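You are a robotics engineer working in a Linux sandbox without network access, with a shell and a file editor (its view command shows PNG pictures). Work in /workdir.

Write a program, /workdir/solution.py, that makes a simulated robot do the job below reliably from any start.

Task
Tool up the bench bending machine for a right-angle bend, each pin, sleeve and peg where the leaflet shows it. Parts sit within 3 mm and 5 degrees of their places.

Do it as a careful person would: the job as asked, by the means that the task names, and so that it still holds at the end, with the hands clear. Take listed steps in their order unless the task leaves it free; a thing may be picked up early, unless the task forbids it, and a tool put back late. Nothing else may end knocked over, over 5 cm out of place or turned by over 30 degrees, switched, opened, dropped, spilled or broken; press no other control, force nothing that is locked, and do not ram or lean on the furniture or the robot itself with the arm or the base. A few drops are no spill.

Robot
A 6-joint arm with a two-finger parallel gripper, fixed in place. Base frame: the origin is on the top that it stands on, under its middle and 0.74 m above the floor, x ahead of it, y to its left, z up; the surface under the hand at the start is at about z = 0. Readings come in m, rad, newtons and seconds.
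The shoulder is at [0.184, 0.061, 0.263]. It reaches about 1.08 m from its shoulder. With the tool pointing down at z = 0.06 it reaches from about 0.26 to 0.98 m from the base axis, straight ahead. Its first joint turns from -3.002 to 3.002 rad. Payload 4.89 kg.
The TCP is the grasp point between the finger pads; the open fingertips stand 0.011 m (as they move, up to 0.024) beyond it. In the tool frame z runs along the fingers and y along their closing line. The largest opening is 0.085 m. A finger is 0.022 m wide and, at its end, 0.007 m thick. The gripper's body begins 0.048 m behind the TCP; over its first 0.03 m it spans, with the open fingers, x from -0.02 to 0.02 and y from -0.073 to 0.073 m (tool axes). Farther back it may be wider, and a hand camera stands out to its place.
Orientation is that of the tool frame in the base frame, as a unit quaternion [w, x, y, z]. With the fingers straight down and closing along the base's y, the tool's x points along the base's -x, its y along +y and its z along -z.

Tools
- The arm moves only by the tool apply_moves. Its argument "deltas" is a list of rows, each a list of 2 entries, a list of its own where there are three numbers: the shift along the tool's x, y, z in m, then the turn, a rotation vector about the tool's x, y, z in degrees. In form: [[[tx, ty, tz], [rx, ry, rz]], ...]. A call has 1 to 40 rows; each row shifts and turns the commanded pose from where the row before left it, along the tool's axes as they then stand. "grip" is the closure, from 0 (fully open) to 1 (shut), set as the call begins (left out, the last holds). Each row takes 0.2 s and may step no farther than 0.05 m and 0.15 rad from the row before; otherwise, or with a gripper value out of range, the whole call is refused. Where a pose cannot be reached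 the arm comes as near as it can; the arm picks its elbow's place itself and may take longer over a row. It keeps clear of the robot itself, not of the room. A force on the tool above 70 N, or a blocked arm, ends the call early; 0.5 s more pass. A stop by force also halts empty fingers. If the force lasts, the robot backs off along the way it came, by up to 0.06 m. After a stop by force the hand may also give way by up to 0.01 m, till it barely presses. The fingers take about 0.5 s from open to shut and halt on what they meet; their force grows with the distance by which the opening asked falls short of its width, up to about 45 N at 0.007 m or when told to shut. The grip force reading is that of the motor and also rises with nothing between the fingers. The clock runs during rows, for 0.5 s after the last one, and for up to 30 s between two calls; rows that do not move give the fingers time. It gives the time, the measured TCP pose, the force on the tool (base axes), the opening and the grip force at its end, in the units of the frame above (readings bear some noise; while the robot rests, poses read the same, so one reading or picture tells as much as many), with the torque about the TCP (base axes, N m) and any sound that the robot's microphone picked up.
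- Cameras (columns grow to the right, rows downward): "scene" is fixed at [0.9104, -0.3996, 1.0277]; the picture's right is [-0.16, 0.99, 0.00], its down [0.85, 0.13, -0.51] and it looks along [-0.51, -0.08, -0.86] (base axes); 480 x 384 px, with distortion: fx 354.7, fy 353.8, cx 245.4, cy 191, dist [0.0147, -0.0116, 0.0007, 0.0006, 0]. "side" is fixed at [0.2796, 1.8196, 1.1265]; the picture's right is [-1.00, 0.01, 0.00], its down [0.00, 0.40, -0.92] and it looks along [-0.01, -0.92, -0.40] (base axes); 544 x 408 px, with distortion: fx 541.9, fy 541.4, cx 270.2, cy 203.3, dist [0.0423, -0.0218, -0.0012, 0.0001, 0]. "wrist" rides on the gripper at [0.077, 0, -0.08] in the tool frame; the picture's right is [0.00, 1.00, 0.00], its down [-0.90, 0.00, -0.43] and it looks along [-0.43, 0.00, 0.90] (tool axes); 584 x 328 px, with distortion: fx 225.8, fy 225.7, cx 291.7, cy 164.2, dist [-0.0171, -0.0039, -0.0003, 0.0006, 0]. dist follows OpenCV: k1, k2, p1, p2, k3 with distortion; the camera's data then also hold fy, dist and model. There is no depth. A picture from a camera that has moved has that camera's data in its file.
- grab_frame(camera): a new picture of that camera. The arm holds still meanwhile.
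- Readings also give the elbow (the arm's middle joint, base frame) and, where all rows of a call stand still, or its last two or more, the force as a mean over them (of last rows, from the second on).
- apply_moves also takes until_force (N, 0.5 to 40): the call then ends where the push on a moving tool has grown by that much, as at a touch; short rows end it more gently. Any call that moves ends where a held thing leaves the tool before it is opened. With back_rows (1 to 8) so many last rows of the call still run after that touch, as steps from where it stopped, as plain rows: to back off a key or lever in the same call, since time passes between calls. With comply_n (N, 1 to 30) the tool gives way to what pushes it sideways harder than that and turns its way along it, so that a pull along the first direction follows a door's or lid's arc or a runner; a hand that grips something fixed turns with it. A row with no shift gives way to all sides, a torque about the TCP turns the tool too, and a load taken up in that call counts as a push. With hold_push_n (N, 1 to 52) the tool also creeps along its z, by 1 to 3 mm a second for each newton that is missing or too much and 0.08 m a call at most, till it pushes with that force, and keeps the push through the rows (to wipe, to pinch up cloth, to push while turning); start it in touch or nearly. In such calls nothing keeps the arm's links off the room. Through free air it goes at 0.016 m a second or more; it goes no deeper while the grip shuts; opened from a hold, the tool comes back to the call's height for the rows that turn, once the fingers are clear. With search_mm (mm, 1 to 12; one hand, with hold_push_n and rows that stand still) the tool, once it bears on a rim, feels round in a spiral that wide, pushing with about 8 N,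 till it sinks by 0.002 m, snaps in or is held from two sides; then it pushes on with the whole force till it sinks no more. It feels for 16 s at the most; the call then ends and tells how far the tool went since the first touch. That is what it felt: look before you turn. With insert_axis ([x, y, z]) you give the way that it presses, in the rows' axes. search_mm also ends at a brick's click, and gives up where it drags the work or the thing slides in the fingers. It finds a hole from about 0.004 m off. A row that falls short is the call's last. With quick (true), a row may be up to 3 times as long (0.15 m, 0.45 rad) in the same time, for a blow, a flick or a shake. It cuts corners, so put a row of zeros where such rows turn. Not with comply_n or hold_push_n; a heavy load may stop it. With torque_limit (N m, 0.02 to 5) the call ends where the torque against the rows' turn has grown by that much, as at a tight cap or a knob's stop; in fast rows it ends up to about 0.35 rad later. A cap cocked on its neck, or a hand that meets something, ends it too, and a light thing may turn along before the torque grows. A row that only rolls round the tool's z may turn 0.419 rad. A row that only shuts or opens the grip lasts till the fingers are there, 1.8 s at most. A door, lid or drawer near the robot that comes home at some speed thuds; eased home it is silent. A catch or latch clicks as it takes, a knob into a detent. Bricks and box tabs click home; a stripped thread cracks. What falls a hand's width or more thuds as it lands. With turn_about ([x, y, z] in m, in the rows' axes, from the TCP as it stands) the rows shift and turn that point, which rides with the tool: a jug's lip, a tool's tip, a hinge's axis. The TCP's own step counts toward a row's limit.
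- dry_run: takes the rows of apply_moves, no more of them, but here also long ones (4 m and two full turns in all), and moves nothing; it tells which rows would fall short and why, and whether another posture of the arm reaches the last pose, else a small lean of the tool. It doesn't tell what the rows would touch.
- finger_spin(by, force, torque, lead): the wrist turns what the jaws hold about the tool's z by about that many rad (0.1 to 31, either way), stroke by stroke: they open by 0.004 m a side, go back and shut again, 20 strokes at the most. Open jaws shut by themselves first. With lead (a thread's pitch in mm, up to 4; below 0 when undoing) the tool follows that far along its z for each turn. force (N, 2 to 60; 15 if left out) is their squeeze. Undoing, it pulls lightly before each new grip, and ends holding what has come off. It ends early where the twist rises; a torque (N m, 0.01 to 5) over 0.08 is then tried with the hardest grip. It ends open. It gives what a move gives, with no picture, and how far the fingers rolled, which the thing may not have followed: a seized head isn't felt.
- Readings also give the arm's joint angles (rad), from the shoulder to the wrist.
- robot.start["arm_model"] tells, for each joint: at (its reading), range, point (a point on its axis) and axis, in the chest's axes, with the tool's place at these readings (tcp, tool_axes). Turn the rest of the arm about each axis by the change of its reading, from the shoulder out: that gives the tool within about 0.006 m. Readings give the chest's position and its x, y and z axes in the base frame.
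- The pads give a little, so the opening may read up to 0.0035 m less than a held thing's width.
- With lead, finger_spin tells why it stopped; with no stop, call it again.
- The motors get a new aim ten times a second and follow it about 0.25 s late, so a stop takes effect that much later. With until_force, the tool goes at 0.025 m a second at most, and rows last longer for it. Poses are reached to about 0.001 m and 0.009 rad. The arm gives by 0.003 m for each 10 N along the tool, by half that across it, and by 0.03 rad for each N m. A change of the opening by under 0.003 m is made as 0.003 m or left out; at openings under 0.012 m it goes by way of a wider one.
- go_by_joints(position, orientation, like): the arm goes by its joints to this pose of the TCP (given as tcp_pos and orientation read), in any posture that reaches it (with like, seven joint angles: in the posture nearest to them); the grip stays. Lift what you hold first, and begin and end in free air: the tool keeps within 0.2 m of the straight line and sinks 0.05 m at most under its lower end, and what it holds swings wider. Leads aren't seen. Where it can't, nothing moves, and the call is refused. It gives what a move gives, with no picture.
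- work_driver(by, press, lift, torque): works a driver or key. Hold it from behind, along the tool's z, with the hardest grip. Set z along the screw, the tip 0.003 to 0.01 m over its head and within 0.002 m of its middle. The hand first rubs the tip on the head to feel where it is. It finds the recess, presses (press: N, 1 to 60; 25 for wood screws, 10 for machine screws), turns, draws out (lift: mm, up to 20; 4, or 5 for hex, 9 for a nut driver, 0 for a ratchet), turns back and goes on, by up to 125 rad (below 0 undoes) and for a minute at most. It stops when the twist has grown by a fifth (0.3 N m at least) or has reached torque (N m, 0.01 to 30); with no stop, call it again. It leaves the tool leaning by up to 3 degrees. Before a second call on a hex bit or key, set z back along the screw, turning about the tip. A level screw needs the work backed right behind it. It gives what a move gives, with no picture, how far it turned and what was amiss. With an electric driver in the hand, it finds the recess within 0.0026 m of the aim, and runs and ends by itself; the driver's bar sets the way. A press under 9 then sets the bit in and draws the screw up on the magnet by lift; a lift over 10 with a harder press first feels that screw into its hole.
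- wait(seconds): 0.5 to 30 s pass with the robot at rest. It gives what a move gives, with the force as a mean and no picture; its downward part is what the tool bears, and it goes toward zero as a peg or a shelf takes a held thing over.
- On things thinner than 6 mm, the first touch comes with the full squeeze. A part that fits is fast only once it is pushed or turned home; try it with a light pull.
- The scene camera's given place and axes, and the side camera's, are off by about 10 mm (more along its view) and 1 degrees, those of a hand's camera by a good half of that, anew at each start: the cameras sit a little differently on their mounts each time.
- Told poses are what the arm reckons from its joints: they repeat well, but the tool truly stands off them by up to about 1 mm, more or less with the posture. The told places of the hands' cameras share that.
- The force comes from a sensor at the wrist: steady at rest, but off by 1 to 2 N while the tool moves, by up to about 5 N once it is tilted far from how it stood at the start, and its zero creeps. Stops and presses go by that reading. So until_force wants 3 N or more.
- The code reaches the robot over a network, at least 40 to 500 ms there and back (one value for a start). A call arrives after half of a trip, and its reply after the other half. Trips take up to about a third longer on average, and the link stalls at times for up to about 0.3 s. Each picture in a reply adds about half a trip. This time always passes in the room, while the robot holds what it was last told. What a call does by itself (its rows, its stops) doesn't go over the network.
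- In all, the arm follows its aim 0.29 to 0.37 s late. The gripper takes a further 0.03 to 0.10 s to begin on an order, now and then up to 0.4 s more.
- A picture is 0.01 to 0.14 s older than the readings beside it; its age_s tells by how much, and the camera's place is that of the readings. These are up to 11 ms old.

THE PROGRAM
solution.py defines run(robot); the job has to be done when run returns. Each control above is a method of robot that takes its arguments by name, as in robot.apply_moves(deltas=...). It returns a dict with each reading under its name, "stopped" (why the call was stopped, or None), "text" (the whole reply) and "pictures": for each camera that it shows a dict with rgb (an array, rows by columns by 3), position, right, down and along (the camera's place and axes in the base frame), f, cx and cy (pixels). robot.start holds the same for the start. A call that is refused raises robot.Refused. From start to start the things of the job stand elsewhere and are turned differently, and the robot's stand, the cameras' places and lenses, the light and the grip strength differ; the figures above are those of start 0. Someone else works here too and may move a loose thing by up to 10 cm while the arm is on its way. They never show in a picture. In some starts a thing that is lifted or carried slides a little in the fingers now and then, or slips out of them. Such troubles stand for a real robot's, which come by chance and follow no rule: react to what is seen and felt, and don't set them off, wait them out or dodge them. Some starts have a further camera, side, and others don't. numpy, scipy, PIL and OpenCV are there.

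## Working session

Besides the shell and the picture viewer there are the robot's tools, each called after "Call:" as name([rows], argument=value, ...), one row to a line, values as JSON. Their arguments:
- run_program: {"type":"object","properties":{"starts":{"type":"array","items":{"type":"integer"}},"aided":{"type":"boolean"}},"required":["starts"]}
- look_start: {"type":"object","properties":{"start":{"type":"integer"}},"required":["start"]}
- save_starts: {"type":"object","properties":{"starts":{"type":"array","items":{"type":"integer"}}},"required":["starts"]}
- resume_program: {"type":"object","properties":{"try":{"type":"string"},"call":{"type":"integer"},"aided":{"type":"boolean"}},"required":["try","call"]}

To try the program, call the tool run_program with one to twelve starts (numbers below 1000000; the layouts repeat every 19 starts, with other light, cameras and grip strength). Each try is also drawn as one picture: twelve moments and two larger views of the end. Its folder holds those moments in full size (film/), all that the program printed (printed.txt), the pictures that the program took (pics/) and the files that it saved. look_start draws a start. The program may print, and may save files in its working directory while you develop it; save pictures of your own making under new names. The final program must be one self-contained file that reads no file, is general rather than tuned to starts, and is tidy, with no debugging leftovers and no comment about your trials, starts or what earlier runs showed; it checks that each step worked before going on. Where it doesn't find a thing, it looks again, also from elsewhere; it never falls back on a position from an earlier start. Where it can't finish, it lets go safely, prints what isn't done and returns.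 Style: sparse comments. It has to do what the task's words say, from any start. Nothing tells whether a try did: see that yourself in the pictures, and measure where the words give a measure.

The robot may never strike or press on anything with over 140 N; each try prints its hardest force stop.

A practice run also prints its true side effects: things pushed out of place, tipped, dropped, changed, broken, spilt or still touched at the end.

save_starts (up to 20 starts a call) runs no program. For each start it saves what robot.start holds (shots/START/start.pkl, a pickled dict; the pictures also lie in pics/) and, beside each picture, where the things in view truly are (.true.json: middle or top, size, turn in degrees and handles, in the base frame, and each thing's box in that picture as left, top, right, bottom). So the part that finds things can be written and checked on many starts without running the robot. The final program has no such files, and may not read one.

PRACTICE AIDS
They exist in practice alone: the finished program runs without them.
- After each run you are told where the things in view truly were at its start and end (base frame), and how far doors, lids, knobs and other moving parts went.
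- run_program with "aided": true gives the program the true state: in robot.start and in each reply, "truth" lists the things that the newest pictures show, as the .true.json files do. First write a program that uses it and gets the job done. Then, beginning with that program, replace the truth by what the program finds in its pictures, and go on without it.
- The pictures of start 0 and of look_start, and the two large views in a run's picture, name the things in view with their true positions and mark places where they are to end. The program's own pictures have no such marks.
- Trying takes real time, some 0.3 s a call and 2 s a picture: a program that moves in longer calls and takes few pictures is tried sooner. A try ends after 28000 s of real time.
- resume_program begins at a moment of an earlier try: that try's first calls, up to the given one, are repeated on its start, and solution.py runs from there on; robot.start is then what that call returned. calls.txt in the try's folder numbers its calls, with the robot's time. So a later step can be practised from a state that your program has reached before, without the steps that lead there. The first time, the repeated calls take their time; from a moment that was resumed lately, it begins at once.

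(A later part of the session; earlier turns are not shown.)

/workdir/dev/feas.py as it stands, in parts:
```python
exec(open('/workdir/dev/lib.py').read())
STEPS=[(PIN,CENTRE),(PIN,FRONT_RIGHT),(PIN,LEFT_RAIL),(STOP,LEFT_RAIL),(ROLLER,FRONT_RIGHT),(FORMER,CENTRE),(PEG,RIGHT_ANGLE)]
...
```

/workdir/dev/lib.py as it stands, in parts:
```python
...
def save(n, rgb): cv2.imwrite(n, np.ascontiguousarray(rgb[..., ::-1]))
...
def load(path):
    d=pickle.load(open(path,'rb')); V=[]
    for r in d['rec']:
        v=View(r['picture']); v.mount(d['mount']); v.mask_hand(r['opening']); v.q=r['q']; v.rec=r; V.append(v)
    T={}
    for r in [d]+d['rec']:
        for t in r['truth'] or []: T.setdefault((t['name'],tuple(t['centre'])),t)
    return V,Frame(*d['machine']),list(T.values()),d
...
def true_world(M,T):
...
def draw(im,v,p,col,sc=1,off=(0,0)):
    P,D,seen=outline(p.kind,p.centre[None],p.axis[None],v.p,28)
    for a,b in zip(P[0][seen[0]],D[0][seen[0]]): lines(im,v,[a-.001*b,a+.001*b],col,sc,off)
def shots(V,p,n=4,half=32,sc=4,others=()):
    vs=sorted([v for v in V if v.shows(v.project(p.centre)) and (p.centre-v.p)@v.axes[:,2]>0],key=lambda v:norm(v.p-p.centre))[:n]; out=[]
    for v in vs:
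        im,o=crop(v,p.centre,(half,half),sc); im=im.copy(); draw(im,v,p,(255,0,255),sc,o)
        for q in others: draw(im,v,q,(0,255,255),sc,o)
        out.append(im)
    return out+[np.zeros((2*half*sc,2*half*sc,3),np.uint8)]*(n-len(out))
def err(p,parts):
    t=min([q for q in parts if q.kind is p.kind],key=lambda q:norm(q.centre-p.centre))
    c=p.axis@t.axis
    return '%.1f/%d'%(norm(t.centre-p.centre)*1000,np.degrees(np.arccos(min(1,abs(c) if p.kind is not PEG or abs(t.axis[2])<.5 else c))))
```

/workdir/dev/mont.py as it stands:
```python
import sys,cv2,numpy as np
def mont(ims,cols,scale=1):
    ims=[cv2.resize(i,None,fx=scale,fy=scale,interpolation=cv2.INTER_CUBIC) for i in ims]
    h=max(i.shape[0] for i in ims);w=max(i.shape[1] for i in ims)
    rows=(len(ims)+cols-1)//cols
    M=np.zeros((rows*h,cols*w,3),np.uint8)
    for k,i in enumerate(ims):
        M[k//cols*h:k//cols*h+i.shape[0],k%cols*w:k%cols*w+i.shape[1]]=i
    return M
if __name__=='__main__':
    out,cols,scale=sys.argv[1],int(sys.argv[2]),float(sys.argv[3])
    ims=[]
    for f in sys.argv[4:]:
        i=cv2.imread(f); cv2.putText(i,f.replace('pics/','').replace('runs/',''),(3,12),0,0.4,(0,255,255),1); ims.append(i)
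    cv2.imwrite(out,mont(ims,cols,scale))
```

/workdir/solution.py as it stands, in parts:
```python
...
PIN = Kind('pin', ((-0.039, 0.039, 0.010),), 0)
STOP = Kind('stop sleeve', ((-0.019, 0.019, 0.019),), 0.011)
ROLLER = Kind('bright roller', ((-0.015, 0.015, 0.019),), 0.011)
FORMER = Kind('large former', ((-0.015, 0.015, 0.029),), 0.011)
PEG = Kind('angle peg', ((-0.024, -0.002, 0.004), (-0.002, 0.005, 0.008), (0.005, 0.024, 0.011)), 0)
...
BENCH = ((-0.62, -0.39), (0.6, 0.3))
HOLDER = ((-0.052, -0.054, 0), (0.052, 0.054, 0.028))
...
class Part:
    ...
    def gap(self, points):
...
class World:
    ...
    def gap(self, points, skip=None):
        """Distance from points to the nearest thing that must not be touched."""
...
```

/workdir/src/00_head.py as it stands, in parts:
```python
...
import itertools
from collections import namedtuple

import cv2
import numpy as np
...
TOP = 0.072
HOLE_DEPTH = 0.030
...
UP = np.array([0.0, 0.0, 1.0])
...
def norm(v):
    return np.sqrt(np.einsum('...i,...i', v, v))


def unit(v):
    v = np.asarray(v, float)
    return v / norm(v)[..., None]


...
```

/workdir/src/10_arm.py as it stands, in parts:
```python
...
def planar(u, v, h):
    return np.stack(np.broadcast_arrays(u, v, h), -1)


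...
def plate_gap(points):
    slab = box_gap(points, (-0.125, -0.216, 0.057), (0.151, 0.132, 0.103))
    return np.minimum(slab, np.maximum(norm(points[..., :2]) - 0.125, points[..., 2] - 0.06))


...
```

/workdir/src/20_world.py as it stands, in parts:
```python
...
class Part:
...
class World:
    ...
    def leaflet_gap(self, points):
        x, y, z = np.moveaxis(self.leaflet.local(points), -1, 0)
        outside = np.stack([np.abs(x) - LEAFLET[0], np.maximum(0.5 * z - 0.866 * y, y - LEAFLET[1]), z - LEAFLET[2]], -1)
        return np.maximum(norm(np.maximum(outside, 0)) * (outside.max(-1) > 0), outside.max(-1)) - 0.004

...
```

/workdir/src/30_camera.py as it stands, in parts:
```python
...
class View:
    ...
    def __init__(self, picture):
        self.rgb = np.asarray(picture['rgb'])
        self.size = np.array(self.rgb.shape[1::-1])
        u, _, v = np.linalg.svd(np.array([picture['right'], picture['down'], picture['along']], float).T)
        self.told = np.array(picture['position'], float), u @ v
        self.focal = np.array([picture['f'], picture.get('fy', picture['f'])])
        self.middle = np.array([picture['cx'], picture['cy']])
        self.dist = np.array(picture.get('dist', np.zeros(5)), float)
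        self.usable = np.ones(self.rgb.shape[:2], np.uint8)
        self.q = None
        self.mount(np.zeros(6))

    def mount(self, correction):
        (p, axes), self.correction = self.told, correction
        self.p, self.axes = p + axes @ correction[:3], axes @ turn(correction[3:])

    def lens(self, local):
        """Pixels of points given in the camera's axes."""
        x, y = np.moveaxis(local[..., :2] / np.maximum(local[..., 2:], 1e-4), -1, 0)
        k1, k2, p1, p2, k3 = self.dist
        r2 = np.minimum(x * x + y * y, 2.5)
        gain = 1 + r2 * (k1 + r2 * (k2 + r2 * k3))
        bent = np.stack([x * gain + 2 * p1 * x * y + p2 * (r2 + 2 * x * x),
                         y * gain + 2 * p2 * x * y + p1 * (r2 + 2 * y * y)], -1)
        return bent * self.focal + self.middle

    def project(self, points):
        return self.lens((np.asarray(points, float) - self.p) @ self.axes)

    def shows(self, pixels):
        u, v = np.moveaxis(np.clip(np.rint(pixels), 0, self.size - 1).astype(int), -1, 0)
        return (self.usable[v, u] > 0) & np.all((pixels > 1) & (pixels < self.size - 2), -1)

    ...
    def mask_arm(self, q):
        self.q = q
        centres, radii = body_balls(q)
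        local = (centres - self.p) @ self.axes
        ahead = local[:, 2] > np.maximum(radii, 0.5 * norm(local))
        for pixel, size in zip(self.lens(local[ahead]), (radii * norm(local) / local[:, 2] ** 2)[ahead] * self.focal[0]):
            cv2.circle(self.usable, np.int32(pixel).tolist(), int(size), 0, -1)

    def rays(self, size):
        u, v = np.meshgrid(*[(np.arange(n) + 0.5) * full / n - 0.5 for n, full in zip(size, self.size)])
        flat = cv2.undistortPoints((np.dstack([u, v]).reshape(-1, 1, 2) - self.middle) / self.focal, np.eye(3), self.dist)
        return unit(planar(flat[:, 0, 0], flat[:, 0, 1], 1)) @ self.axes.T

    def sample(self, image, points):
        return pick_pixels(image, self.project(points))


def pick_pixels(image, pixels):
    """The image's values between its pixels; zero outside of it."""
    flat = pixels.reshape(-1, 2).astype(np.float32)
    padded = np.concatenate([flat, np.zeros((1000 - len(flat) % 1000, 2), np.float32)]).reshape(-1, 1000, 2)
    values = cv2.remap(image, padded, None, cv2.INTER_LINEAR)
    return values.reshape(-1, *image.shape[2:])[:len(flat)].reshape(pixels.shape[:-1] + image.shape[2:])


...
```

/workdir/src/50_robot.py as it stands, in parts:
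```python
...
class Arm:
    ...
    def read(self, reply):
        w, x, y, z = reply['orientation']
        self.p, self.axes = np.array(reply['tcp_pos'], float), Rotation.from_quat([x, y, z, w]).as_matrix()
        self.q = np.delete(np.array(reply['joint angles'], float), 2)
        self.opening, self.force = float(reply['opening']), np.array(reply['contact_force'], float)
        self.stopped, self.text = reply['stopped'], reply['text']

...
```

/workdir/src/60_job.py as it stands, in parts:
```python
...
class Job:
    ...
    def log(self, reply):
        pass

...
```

View /workdir/tmp/m.png

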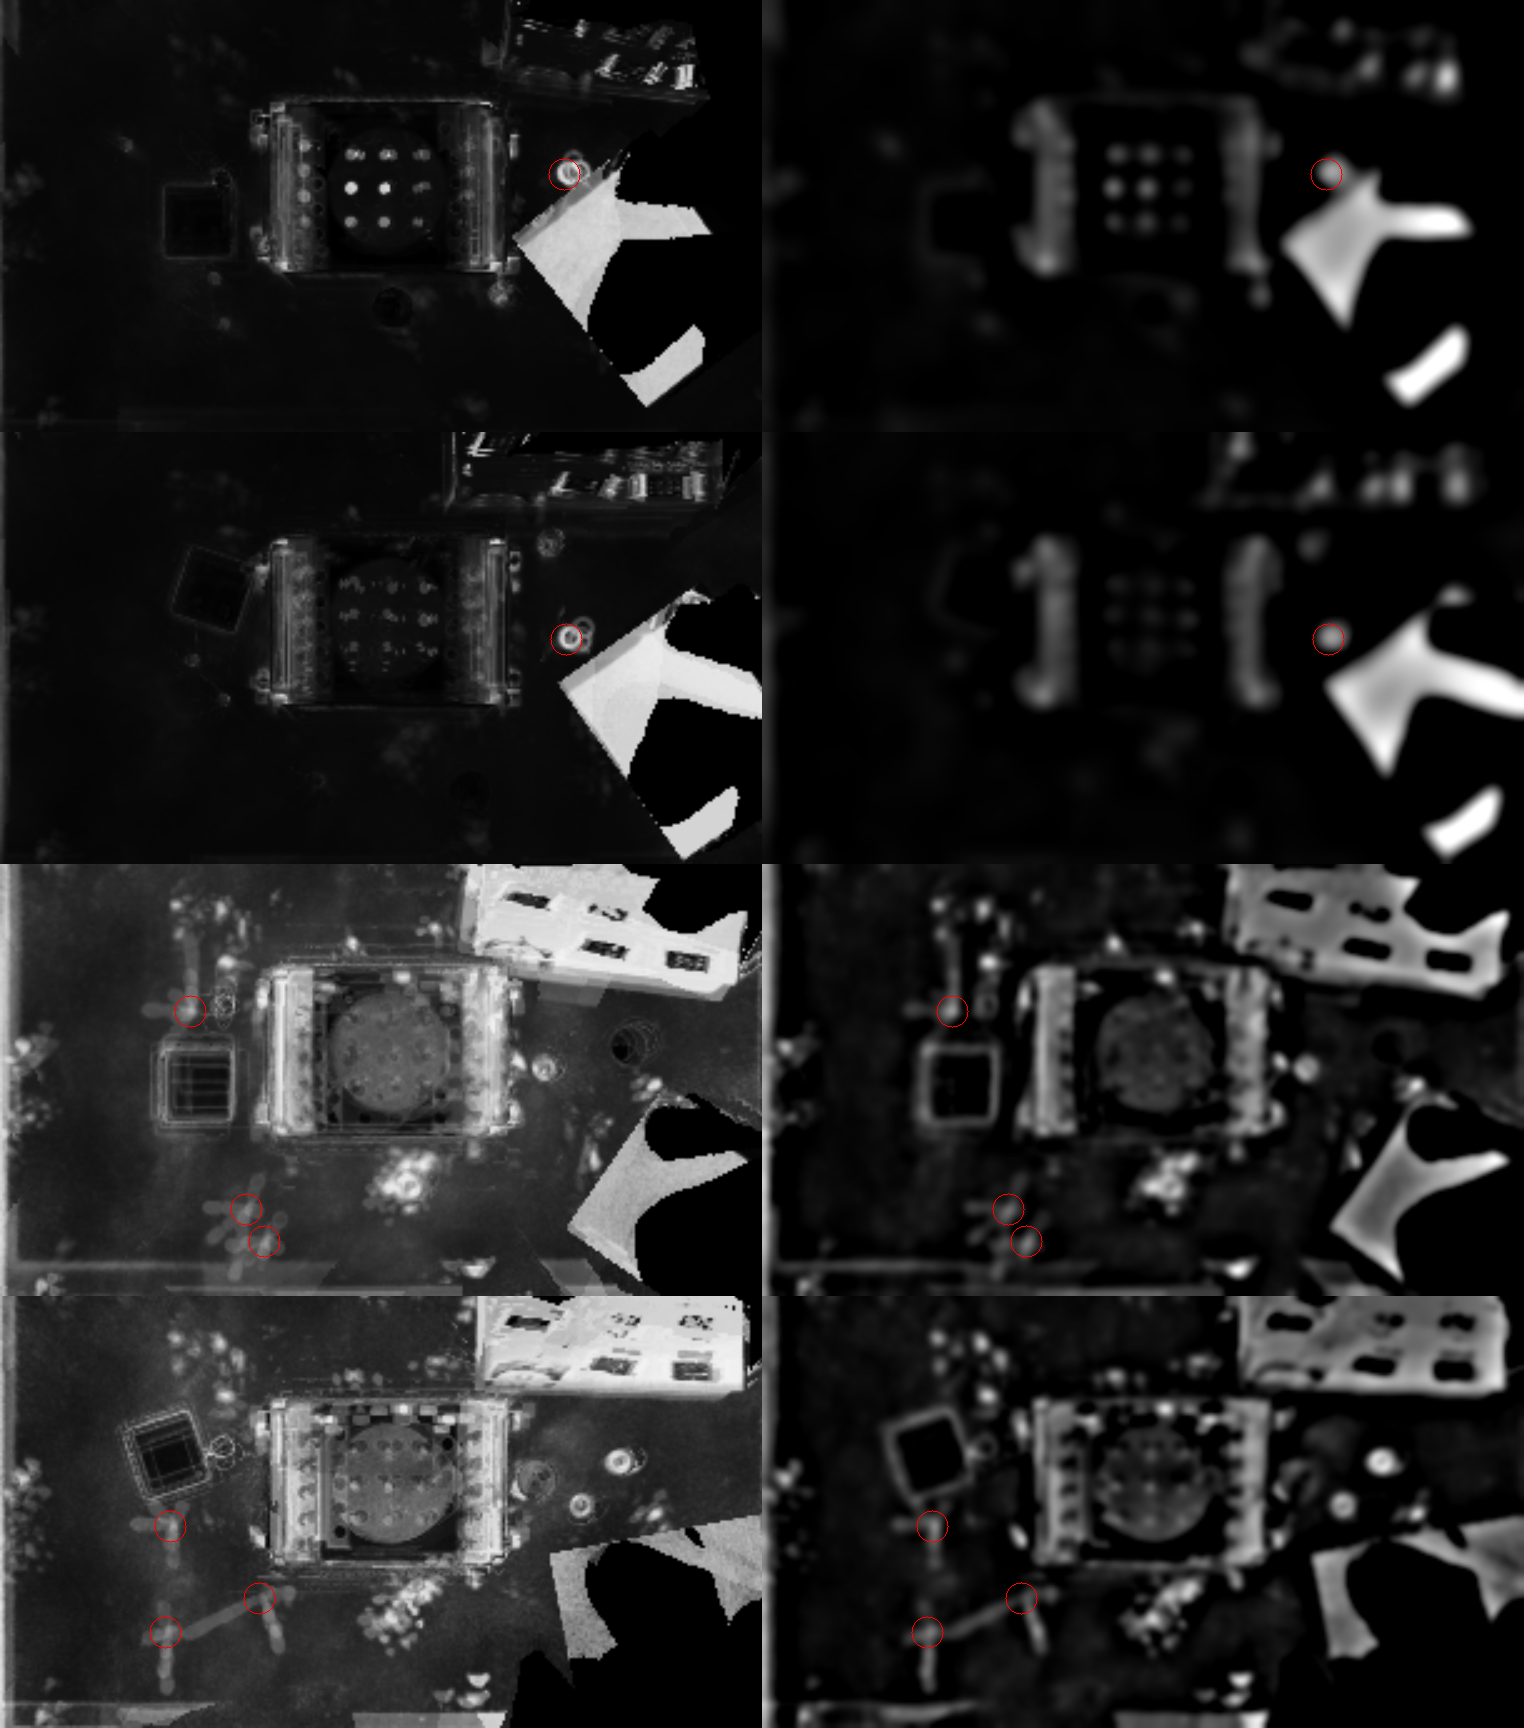

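```bash
cd /workdir && cat > src/40_parts.py <<'E'
# ---------------------------------------------------------------- finding things

WOOD = Tint((0.37, -0.14, 0), (0.04, 0.04, 0.5), 0)
PAPER = Tint((0.16, 0.13, 0.45), (0.05, 0.06, 0.35), 1)
BARE = Tint((0, 0, 0), (0.035, 0.04, 1), 0)


def bench_grid(machine, step):
    (x0, y0), (x1, y1) = BENCH
    return machine.world(planar(np.arange(x0, x1, step), np.arange(y0, y1, step)[:, None], 0))


def bench_tint(views, machine):
    spots = bench_grid(machine, 0.02).reshape(-1, 3)
    local = np.abs(machine.local(spots)[:, :2] + (0, 0.07))
    spots = spots[np.any(local > 0.23, 1) & np.all(local < (0.45, 0.27), 1) & (plate_gap(spots) > 0.08)]
    return np.median(np.vstack([view.sample(view.tints, spots)[view.shows(view.project(spots))] for view in views]), 0)


def march(world, origins, rays):
    """How far each ray runs before it meets something."""
    depth, going = np.zeros(len(rays)), np.arange(len(rays))
    origins = np.broadcast_to(origins, rays.shape)
    for _ in range(45):
        gaps = world.gap(origins[going] + rays[going] * depth[going, None]) + 0.0005
        depth[going] += np.clip(gaps * 1.1, -0.01, 0.1)
        going = going[(np.abs(gaps) > 0.0004) & (depth[going] < 0.9)]
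    return depth


def outline(kind, centres, axes, eye, count):
    """Strokes along the rims and flanks of parts: points, directions, which face the eye, which are rims."""
    along = np.einsum('ni,ni->n', eye - centres, axes)[:, None]
    off = eye - centres - along * axes + 1e-9
    out, toward = norm(off)[:, None], unit(off)
    rows = []
    for low, high, radius in kind.stack:
        flank, fillet = np.arccos(np.minimum(radius / out, 1)), kind.fillet * (high - low > 0.01) * min(radius / 0.007, 1)
        angles = np.linspace(0, 2 * np.pi, round(count * np.sqrt(radius / 0.02)), endpoint=False)[None] + 0.1
        for end, sign in ((low, -1), (high, 1)):
            flat, steep = out * np.cos(angles) - radius, (along - end) * sign
            slope = np.where(flat * steep < 0, np.arctan2(np.abs(flat), np.abs(steep)), np.pi / 4)
            rows.append((radius - fillet * (1 - np.cos(slope)), angles, end - sign * fillet * (1 - np.sin(slope)),
                         1, (flat > 0) | (steep > 0)))
            if kind.bore:
                rows.append((kind.bore, angles[:, ::2], end, 1, steep > 0))
        heights = np.linspace(low, high, 3 + int(count * (high - low) / 0.12))[None, 1:-1]
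        rows += [(radius, side * flank, heights, 0, out > radius) for side in (1, -1)]
    radius, angle, height, rim, seen = (np.hstack(column) for column in zip(*[np.broadcast_arrays(*row) for row in rows]))
    cos, sin = np.cos(angle), np.sin(angle)
    for low, high, wider in kind.stack[1:]:
        share = np.clip((low - height) / (along - height), 0, 1)
        behind = np.hypot(radius * cos * (1 - share) + out * share, radius * sin * (1 - share)) < wider - 0.0005
        seen &= ~(behind & (height < low + 1e-6) & (along > low))
    basis = np.stack([toward, np.cross(axes, toward), axes], 1)
    points = centres[:, None] + planar(radius * cos, radius * sin, height) @ basis
    return points, planar(-sin * rim, cos * rim, 1 - rim) @ basis, seen, rim


def skin(kind, centres, axes, eye):
    """Points of parts that show their colour."""
    low, high, radius = kind.stack[-1]
    if not kind.bore:
        return centres[:, None] + np.linspace(low + 0.004, high - 0.004, 4)[:, None] * axes[:, None]
    toward = unit(np.cross(axes, eye - centres + 1e-9))
    ring = np.stack([toward, -toward, np.cross(toward, axes), np.cross(axes, toward)], 1) * (radius + kind.bore) / 2
    end = np.clip(np.einsum('ni,ni->n', unit(eye - centres), axes) * 3, -1, 1) * (high - 0.002)
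    return (centres + end[:, None] * axes)[:, None] + ring


def resting_poses(kind, spots, floor, leaning):
    """Ways for a part to stand, lie or lean over the spots: centres and axes."""
    half, radius = kind.stack[-1][1:]
    axes = [UP] + [-UP] * (kind is PEG)
    for slope in (0, 0.4, 0.9, -0.6)[:1 + leaning * (2 + (kind is PEG))]:
        headings = np.arange(0, 6.28 if slope or kind is PEG else 3.14, np.pi / (12 if kind is PIN and not slope else 6))
        axes += list(planar(np.cos(headings) * np.cos(slope), np.sin(headings) * np.cos(slope), np.sin(slope)))
    axes, spots = np.tile(axes, (len(spots), 1)), np.repeat(spots, len(axes), 0)
    line = np.linspace(-half, half, 5)[:, None] * axes[:, None]
    ground = floor(spots[:, None] + 0.9 * line)
    centres = spots + ((ground - line[..., 2]).max(1) + radius * norm(axes[:, :2]))[:, None] * UP
    upright = np.abs(axes[:, 2]) > 0.99
    propped = upright | (axes[:, 2] == 0) | (np.ptp(ground, axis=1) > 0.008) | (kind is PEG)
    sunk = upright & (ground[:, 2] > (0.1 if kind.bore else 0.02))
    return (np.vstack([centres[propped], centres[sunk] - (0.048 if kind.bore else 0.025) * UP]),
            np.vstack([axes[propped], axes[sunk]]))


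def climb(score, start, spread, rng, rounds, count):
    """Random search that narrows in on the best scoring values."""
    best, shape = np.array(start, float), np.diag(np.square(spread))
    for _ in range(rounds):
        tries = best + np.r_[[0 * best], rng.normal(size=(count, len(best))) @ np.linalg.cholesky(shape).T]
        elite = tries[np.argsort(-score(tries))[:count // 8]]
        weights = 0.7 ** np.arange(len(elite))
        best = np.average(elite, 0, weights)
        shape = 0.25 * shape + 0.75 * (elite - best).T * weights @ (elite - best) / weights.sum()
    return best


class Finder:
    """Matches shapes and colours in a few pictures, leaving out what known things hide."""

    def __init__(self, views, world, bench):
        self.views, self.world, self.rng = views, world, np.random.default_rng(0)
        self.colours, self.edges = [], []
        for view in views:
            size = view.size // 3
            depth = march(world, view.p, view.rays(size)).reshape(size[::-1]).astype(np.float32)
            depth = cv2.resize(depth, view.size.tolist()) * view.usable
            self.colours.append(np.dstack([view.tints - np.float32(bench), depth]))
            self.edges.append([np.dstack([field, depth]) for field in view.edges])

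    def colour(self, points_for, tint):
        """Likeness at the points, averaged over the pictures that show them, and how many do."""
        total, count = 0, 0
        for view, image in zip(self.views, self.colours):
            points = points_for(view.p)
            pixels = view.project(points)
            values = pick_pixels(image, pixels)
            like = 1 / (1 + (norm((values[..., :3] - tint.middle) / tint.spread) / 2) ** 4)
            like = np.maximum(like, tint.glare * (pick_pixels(view.rgb, pixels)[..., 1] > 232))
            shown = norm(points - view.p) < values[..., 3] + 0.005
            total, count = total + shown * like, count + shown
        return total / (count + 0.05), count

    def strokes(self, strokes_for, centres, sharp):
        """How well outlines lie on edges, from 0 to 1; their rims have to fit as well as the rest."""
        sums, full = np.zeros((4, len(centres))), np.full(len(centres), 1e-9)
        for view, fields in zip(self.views, self.edges):
            k = np.flatnonzero(np.all(np.abs(view.project(centres) / view.size - 0.5) < 0.6, 1))
            points, directions, seen, rim = strokes_for(k, view.p)
            local, pointing = (points - view.p) @ view.axes, directions @ view.axes
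            dx, dy = np.moveaxis(pointing[..., :2] * local[..., 2:] - local[..., :2] * pointing[..., 2:], -1, 0)
            values, far, length = pick_pixels(fields[sharp], view.lens(local)), norm(local), np.hypot(dx, dy) + 1e-9
            weight = seen * length / (far + 0.05) ** 3
            full[k] = np.maximum(full[k], weight.sum(1))
            weight *= far < values[..., 2] + 0.005
            fit = weight * (values[..., 0] * (dy * dy - dx * dx) - values[..., 1] * 2 * dx * dy) / length ** 2
            sums[:, k] += fit.sum(1), weight.sum(1), (fit * rim).sum(1), (weight * rim).sum(1)
        whole, rims = sums[0] / (sums[1] + 0.25 * full), sums[2] / (sums[3] + 0.12 * full)
        return np.minimum(whole, 0.3 * whole + 0.8 * rims)

    def shape(self, kind, centres, axes, sharp=1, count=24):
        return self.strokes(lambda k, eye: outline(kind, centres[k], axes[k], eye, count), centres, sharp)

    def hue(self, kind, centres, axes):
        like, count = self.colour(lambda eye: skin(kind, centres, axes, eye), kind.tint)
        return (like * count).sum(1) / (count.sum(1) + 0.01)

    def vacant(self, kind, centres):
        gaps = [part.gap(centres) for part in self.world.parts if not (kind.bore and part.kind is PIN)]
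        return np.min(gaps + [np.ones(len(centres))], 0) > 0.005

    def merit(self, part):
        args = part.kind, part.centre[None], part.axis[None]
        return float((self.shape(*args) * np.sqrt(self.hue(*args)) * self.vacant(*args[:2]))[0])

    def fit(self, part, shifts, turns=()):
        """The part, shifted and turned by about the given vectors until its outline fits best."""
        shifts, turns = np.reshape(shifts, (-1, 3)), np.reshape(turns, (-1, 3))

        def posed(x):
            return part.centre + x[:, :len(shifts)] @ shifts, unit(part.axis + np.cross(x[:, len(shifts):] @ turns, part.axis))

        x = np.zeros(len(shifts) + len(turns))
        for sharp, spread in ((0, 1), (1, 0.25)):
            x = climb(lambda x: self.shape(part.kind, *posed(x), sharp, 16 + 12 * sharp) - 0.004 * norm(x) ** 2,
                      x, spread + 0 * x, self.rng, 3 + len(x), 16 * len(x) + 16)
        centres, axes = posed(x[None])
        return Part(part.kind, centres[0], axes[0])

    def refit(self, part):
        """Fits a part in space, and sets it square if it plainly stands or lies on something."""
        side = unit(np.cross(part.axis, [0.02, 0.01, 1]))
        part = self.fit(part, 0.003 * np.eye(3), 0.12 * np.array([side, np.cross(side, part.axis)]))
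        level = abs(part.axis[2]) < 0.5
        axis = unit(part.axis * ([1, 1, 0] if level else UP))
        floors = np.array([0, HOLDER[1][2], TOP] + ([] if level or part.kind.bore else [0.004, 0.006, TOP - HOLE_DEPTH, TOP - 0.022]))
        options = [(0.93 * self.merit(part), part)]
        for off in floors + (part.radius if level else part.half) - part.centre[2]:
            if axis @ part.axis > 0.96 and abs(off) < 0.006:
                plain = self.fit(Part(part.kind, part.centre + off * UP, axis), 0.002 * np.eye(3)[:2], [0.06 * UP] * int(level))
                options.append((self.merit(plain), plain))
        return max(options, key=lambda option: option[0])

    def seek(self, kind, anywhere=False):
        """The likeliest part of a kind, on the bench or anywhere and leaning any way: (merit, part)."""
        world, step = self.world, 0.004
        spots = bench_grid(world.machine, step)
        floor = 0.15 - march(world, spots.reshape(-1, 3) + 0.15 * UP, np.tile(-UP, (spots[..., 0].size, 1)))
        floor = np.float32(floor.reshape(spots.shape[:2]) + 0.0005)
        half, radius = kind.stack[-1][1:]
        cores = [spots + (floor + height)[..., None] * UP for height in (0.01, min(2 * half - 0.008, 0.04))]
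        bare, count = np.min([self.colour(lambda eye: core, BARE) for core in cores], 0)
        like = np.max([self.colour(lambda eye: core, kind.tint)[0] for core in cores], 0)
        reach = np.ones((5, 5)) if kind is PEG or kind.bore else np.ones((1, 1))
        good = (cv2.dilate(like * (bare < 0.7) * (count > 1), reach) > 0.3) & (floor < (0.125 if anywhere else 0.035))
        if world.leaflet:
            good &= world.leaflet_gap(spots) > 0.002
        centres, axes = resting_poses(kind, spots[good], lambda at: pick_pixels(floor, (world.machine.local(at)[..., :2] - BENCH[0]) / step), anywhere)
        scores = np.sqrt(self.hue(kind, centres, axes)) * self.vacant(kind, centres)
        keep = np.flatnonzero(scores > 0.55)
        for chunk in np.array_split(keep, 1 + len(keep) // 2000):
            scores[chunk] *= self.shape(kind, centres[chunk], axes[chunk], 0, 10)
        centres, axes, scores, found = centres[keep], axes[keep], scores[keep], [(0, None)]
        enough = max(0.7 * scores.max(initial=0), 0.15)
        while len(found) < 5 and scores.max(initial=0) > enough:
            k = np.argmax(scores)
            found.append(self.refit(Part(kind, centres[k], axes[k])))
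            scores[(norm(centres - centres[k]) < 0.025) & (axes @ axes[k] > 0.6)] = -1
        return max(found, key=lambda option: option[0])
E
python3 - <<'E'
p='/workdir/src/30_camera.py'; s=open(p).read()
s=s.replace('''        self.q = None
        self.mount(np.zeros(6))
''','''        self.mount(np.zeros(6))

    @cached_property
    def tints(self):
        red, green, blue = cv2.split(np.log(cv2.GaussianBlur(self.rgb.astype(np.float32), (0, 0), 0.7) + 10))
        return cv2.merge([red - green, blue - green, (red + green + blue) / 3])

    @cached_property
    def edges(self):
        """Doubled direction of the edges, whatever their contrast: a broad field and a sharp one."""
        gx, gy = (cv2.Sobel(self.tints, cv2.CV_32F, k, 1 - k) for k in (1, 0))
        noise = np.maximum(np.median(np.hypot(gx, gy)[::3, ::3], (0, 1)), 0.02) * np.float32([1, 1, 1.3])
        gx, gy = gx / noise, gy / noise
        tensor = cv2.merge([(gx * gx - gy * gy).sum(2), (2 * gx * gy).sum(2), (gx * gx + gy * gy).sum(2)])
        broad = cv2.GaussianBlur(tensor, (0, 0), 1)
        ridge = cv2.dilate(tensor[..., 2], np.ones((3, 3))) + cv2.blur(tensor[..., 2], (7, 7)) / 4
        return broad[..., :2] / (broad[..., 2:] + 12), tensor[..., :2] / (ridge[..., None] + 20)
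''').replace("        self.q = q\n        centres","        centres")
open(p,'w').write(s)
p='/workdir/src/00_head.py'; s=open(p).read()
s=s.replace("from collections import namedtuple\n","from collections import namedtuple\nfrom functools import cached_property\n"); open(p,'w').write(s)
p='/workdir/dev/lib.py'; s=open(p).read()
s=s.replace("P,D,seen=outline","P,D,seen,_=outline").replace("v.q=r['q'];","v.q=r['q']; v.mask_arm(v.q);").replace("def err(p,parts):\n","def err(p,parts):\n    if p is None: return 'none'\n"); open(p,'w').write(s)
E
cat > tmp/a6.py <<'E'
exec(open('dev/lib.py').read())
for s in map(int,sys.argv[1:]):
    V,M,T,d=load(f'tmp/sv{s}.pkl'); w=true_world(M,T); parts=w.parts; w.parts=[]
    b=bench_tint(V,M); out=''; t=time.time()
    for k in (FORMER,PEG,STOP,ROLLER,PIN,PIN,PIN):
        m,p=Finder(V,w,b).seek(k); w.parts+=[p]*bool(p); out+=' %s %.2f %s |'%(k.name[-4:],m,err(p,parts))
    t=time.time()-t; t2=time.time(); w.parts=parts
    F=Finder(V,w,b); out+=' FP '+' '.join('%.2f'%F.seek(k,True)[0] for k in (FORMER,PEG,STOP,ROLLER,PIN))
    print(s,'%.0fs %.0fs'%(t,time.time()-t2),out,flush=True)
E
export OMP_NUM_THREADS=1 OPENBLAS_NUM_THREADS=1; (timeout 550 python3 tmp/a6.py 0 2 4 6 8 10 12  > tmp/o1 2>&1 & timeout 550 python3 tmp/a6.py 1 5 7 11 13 15 31 > tmp/o2 2>&1; wait); cat tmp/o1 tmp/o2
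```

```text
0 15s 18s  rmer 0.50 0.6/0 |  peg 0.48 1.2/0 | eeve 0.47 0.8/0 | ller 0.44 0.1/0 | pin 0.42 1.0/0 | pin 0.41 0.6/0 | pin 0.40 0.5/0 | FP 0.21 0.00 0.30 0.30 0.17
2 15s 17s  rmer 0.53 0.4/0 |  peg 0.54 0.5/0 | eeve 0.50 1.1/0 | ller 0.48 1.2/0 | pin 0.42 0.9/0 | pin 0.41 0.5/0 | pin 0.35 1.0/0 | FP 0.24 0.17 0.26 0.16 0.19
4 18s 21s  rmer 0.54 1.1/0 |  peg 0.24 4.1/0 | eeve 0.45 1.7/0 | ller 0.52 0.3/0 | pin 0.44 0.9/0 | pin 0.36 0.4/0 | pin 0.34 0.2/0 | FP 0.19 0.00 0.23 0.21 0.19
6 19s 20s  rmer 0.45 0.1/0 |  peg 0.53 0.4/0 | eeve 0.14 383.5/4 | ller 0.20 26.1/11 | pin 0.45 0.6/0 | pin 0.44 0.5/0 | pin 0.43 0.6/0 | FP 0.32 0.12 0.33 0.26 0.19
8 19s 19s  rmer 0.53 0.9/0 |  peg 0.48 0.5/0 | eeve 0.51 0.9/0 | ller 0.49 0.3/0 | pin 0.39 0.4/0 | pin 0.38 0.7/0 | pin 0.35 0.4/0 | FP 0.19 0.00 0.24 0.20 0.21
10 20s 23s  rmer 0.52 0.4/0 |  peg 0.27 0.5/0 | eeve 0.42 0.5/0 | ller 0.50 0.4/0 | pin 0.40 0.4/0 | pin 0.40 0.8/0 | pin 0.29 0.8/1 | FP 0.17 0.00 0.36 0.19 0.17
12 17s 15s  rmer 0.47 1.2/0 |  peg 0.21 20.2/84 | eeve 0.45 1.1/0 | ller 0.46 0.7/0 | pin 0.31 1.0/0 | pin 0.31 0.9/0 | pin 0.30 1.5/0 | FP 0.16 0.15 0.22 0.18 0.19
1 16s 19s  rmer 0.49 1.5/0 |  peg 0.49 0.3/0 | eeve 0.48 1.5/0 | ller 0.49 0.9/0 | pin 0.38 0.3/0 | pin 0.34 0.6/0 | pin 0.33 0.6/0 | FP 0.21 0.15 0.17 0.17 0.23
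5 14s 22s  rmer 0.53 1.4/0 |  peg 0.47 1.7/0 | eeve 0.49 1.7/0 | ller 0.42 1.7/0 | pin 0.37 1.4/0 | pin 0.36 2.1/0 | pin 0.36 1.8/0 | FP 0.23 0.12 0.17 0.18 0.19
7 20s 26s  rmer 0.52 0.8/0 |  peg 0.47 0.4/0 | eeve 0.50 0.7/0 | ller 0.48 0.8/0 | pin 0.36 0.9/0 | pin 0.34 0.5/0 | pin 0.34 0.5/0 | FP 0.18 0.14 0.21 0.18 0.19
11 16s 20s  rmer 0.54 0.8/0 |  peg 0.49 2.2/0 | eeve 0.51 1.2/0 | ller 0.54 0.9/0 | pin 0.42 0.9/0 | pin 0.41 0.6/0 | pin 0.36 0.9/0 | FP 0.17 0.00 0.25 0.16 0.22
13 18s 20s  rmer 0.54 0.9/0 |  peg 0.52 2.1/0 | eeve 0.51 0.3/0 | ller 0.54 0.4/0 | pin 0.38 0.7/0 | pin 0.36 0.5/0 | pin 0.36 0.6/0 | FP 0.15 0.10 0.19 0.20 0.20
15 16s 23s  rmer 0.53 1.2/0 |  peg 0.53 0.7/0 | eeve 0.52 1.3/0 | ller 0.48 1.0/0 | pin 0.43 0.8/0 | pin 0.43 0.4/0 | pin 0.42 0.5/0 | FP 0.15 0.11 0.22 0.13 0.32
31 18s 23s  rmer 0.47 0.8/0 |  peg 0.29 3.0/5 | eeve 0.55 0.9/0 | ller 0.45 0.8/0 | pin 0.38 1.0/0 | pin 0.37 2.2/0 | pin 0.35 1.8/0 | FP 0.20 0.18 0.27 0.29 0.21
```

```bash
cd /workdir && cat > tmp/a7.py <<'E'
exec(open('dev/lib.py').read())
ims=[]
for s,k in ((6,STOP),(6,ROLLER),(12,PEG),(4,PEG),(10,STOP),(15,PIN)):
    V,M,T,d=load(f'tmp/sv{s}.pkl'); w=true_world(M,T); parts=w.parts; fp=s in(10,15)
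    w.parts=[p for p in parts if p.kind is not k or fp]
    F=Finder(V,w,bench_tint(V,M)); m,p=F.seek(k,fp); t=min([q for q in parts if q.kind is k],key=lambda q:norm(q.centre-p.centre))
    print(s,m,M.local(p.centre),p.axis,'true',F.merit(t),t.centre,M.local(t.centre),plate_gap(t.centre),F.colour(lambda e:t.centre,BARE))
    ims+=shots(V,p,3)+shots(V,t,3)
save('tmp/m.png',mont(ims,6))
E
python3 tmp/a7.py
```

```text
6 0.08022878206981253 [ 0.0327 -0.2022  0.0462] [-0.1538  0.9763  0.1521] true 0.4769618934242693 [-0.146 -0.264  0.019] [0.3457 0.0238 0.019 ] 0.06472248450113764 (np.float64(0.25910970291914565), np.int64(1))
6 0.44302265431209653 [ 0.0352 -0.2033  0.015 ] [0. 0. 1.] true 0.42282155593000753 [ 0.229 -0.346  0.015] [ 0.0359 -0.203   0.015 ] 0.15731497067984343 (np.float64(0.4030589307644366), np.int64(3))
12 0.20657533945919615 [-0.2675  0.0723  0.0105] [-0.995  -0.0576  0.0812] true 0.2607980621775161 [0.418 0.628 0.011] [-0.2767  0.0542  0.011 ] 0.5651734247113889 (np.float64(0.0003651004935406197), np.int64(4))
4 0.24313132253739117 [-0.2054  0.0419  0.028 ] [ 0.  0. -1.] true 0.23458333508483084 [ 0.306 -0.685  0.024] [-0.2049  0.0426  0.024 ] 0.4950505024742426 (np.float64(0.00012246759304283087), np.int64(4))
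10 0.3618145201416505 [0.4726 0.0206 0.1248] [-0.0263  0.8084  0.588 ] true 0.0 [ 0.11  -0.23   0.019] [0.3776 0.0523 0.019 ] 0.040496913462633184 (np.float64(0.0), np.int64(0))
15 0.31420262141905464 [ 0.4498 -0.3535  0.1184] [0.0527 0.996  0.0725] true 0.0 [ 0.556 -0.314  0.039] [-0.1125 -0.2572  0.039 ] 0.4170767315494836 (np.float64(0.0), np.int64(0))
```

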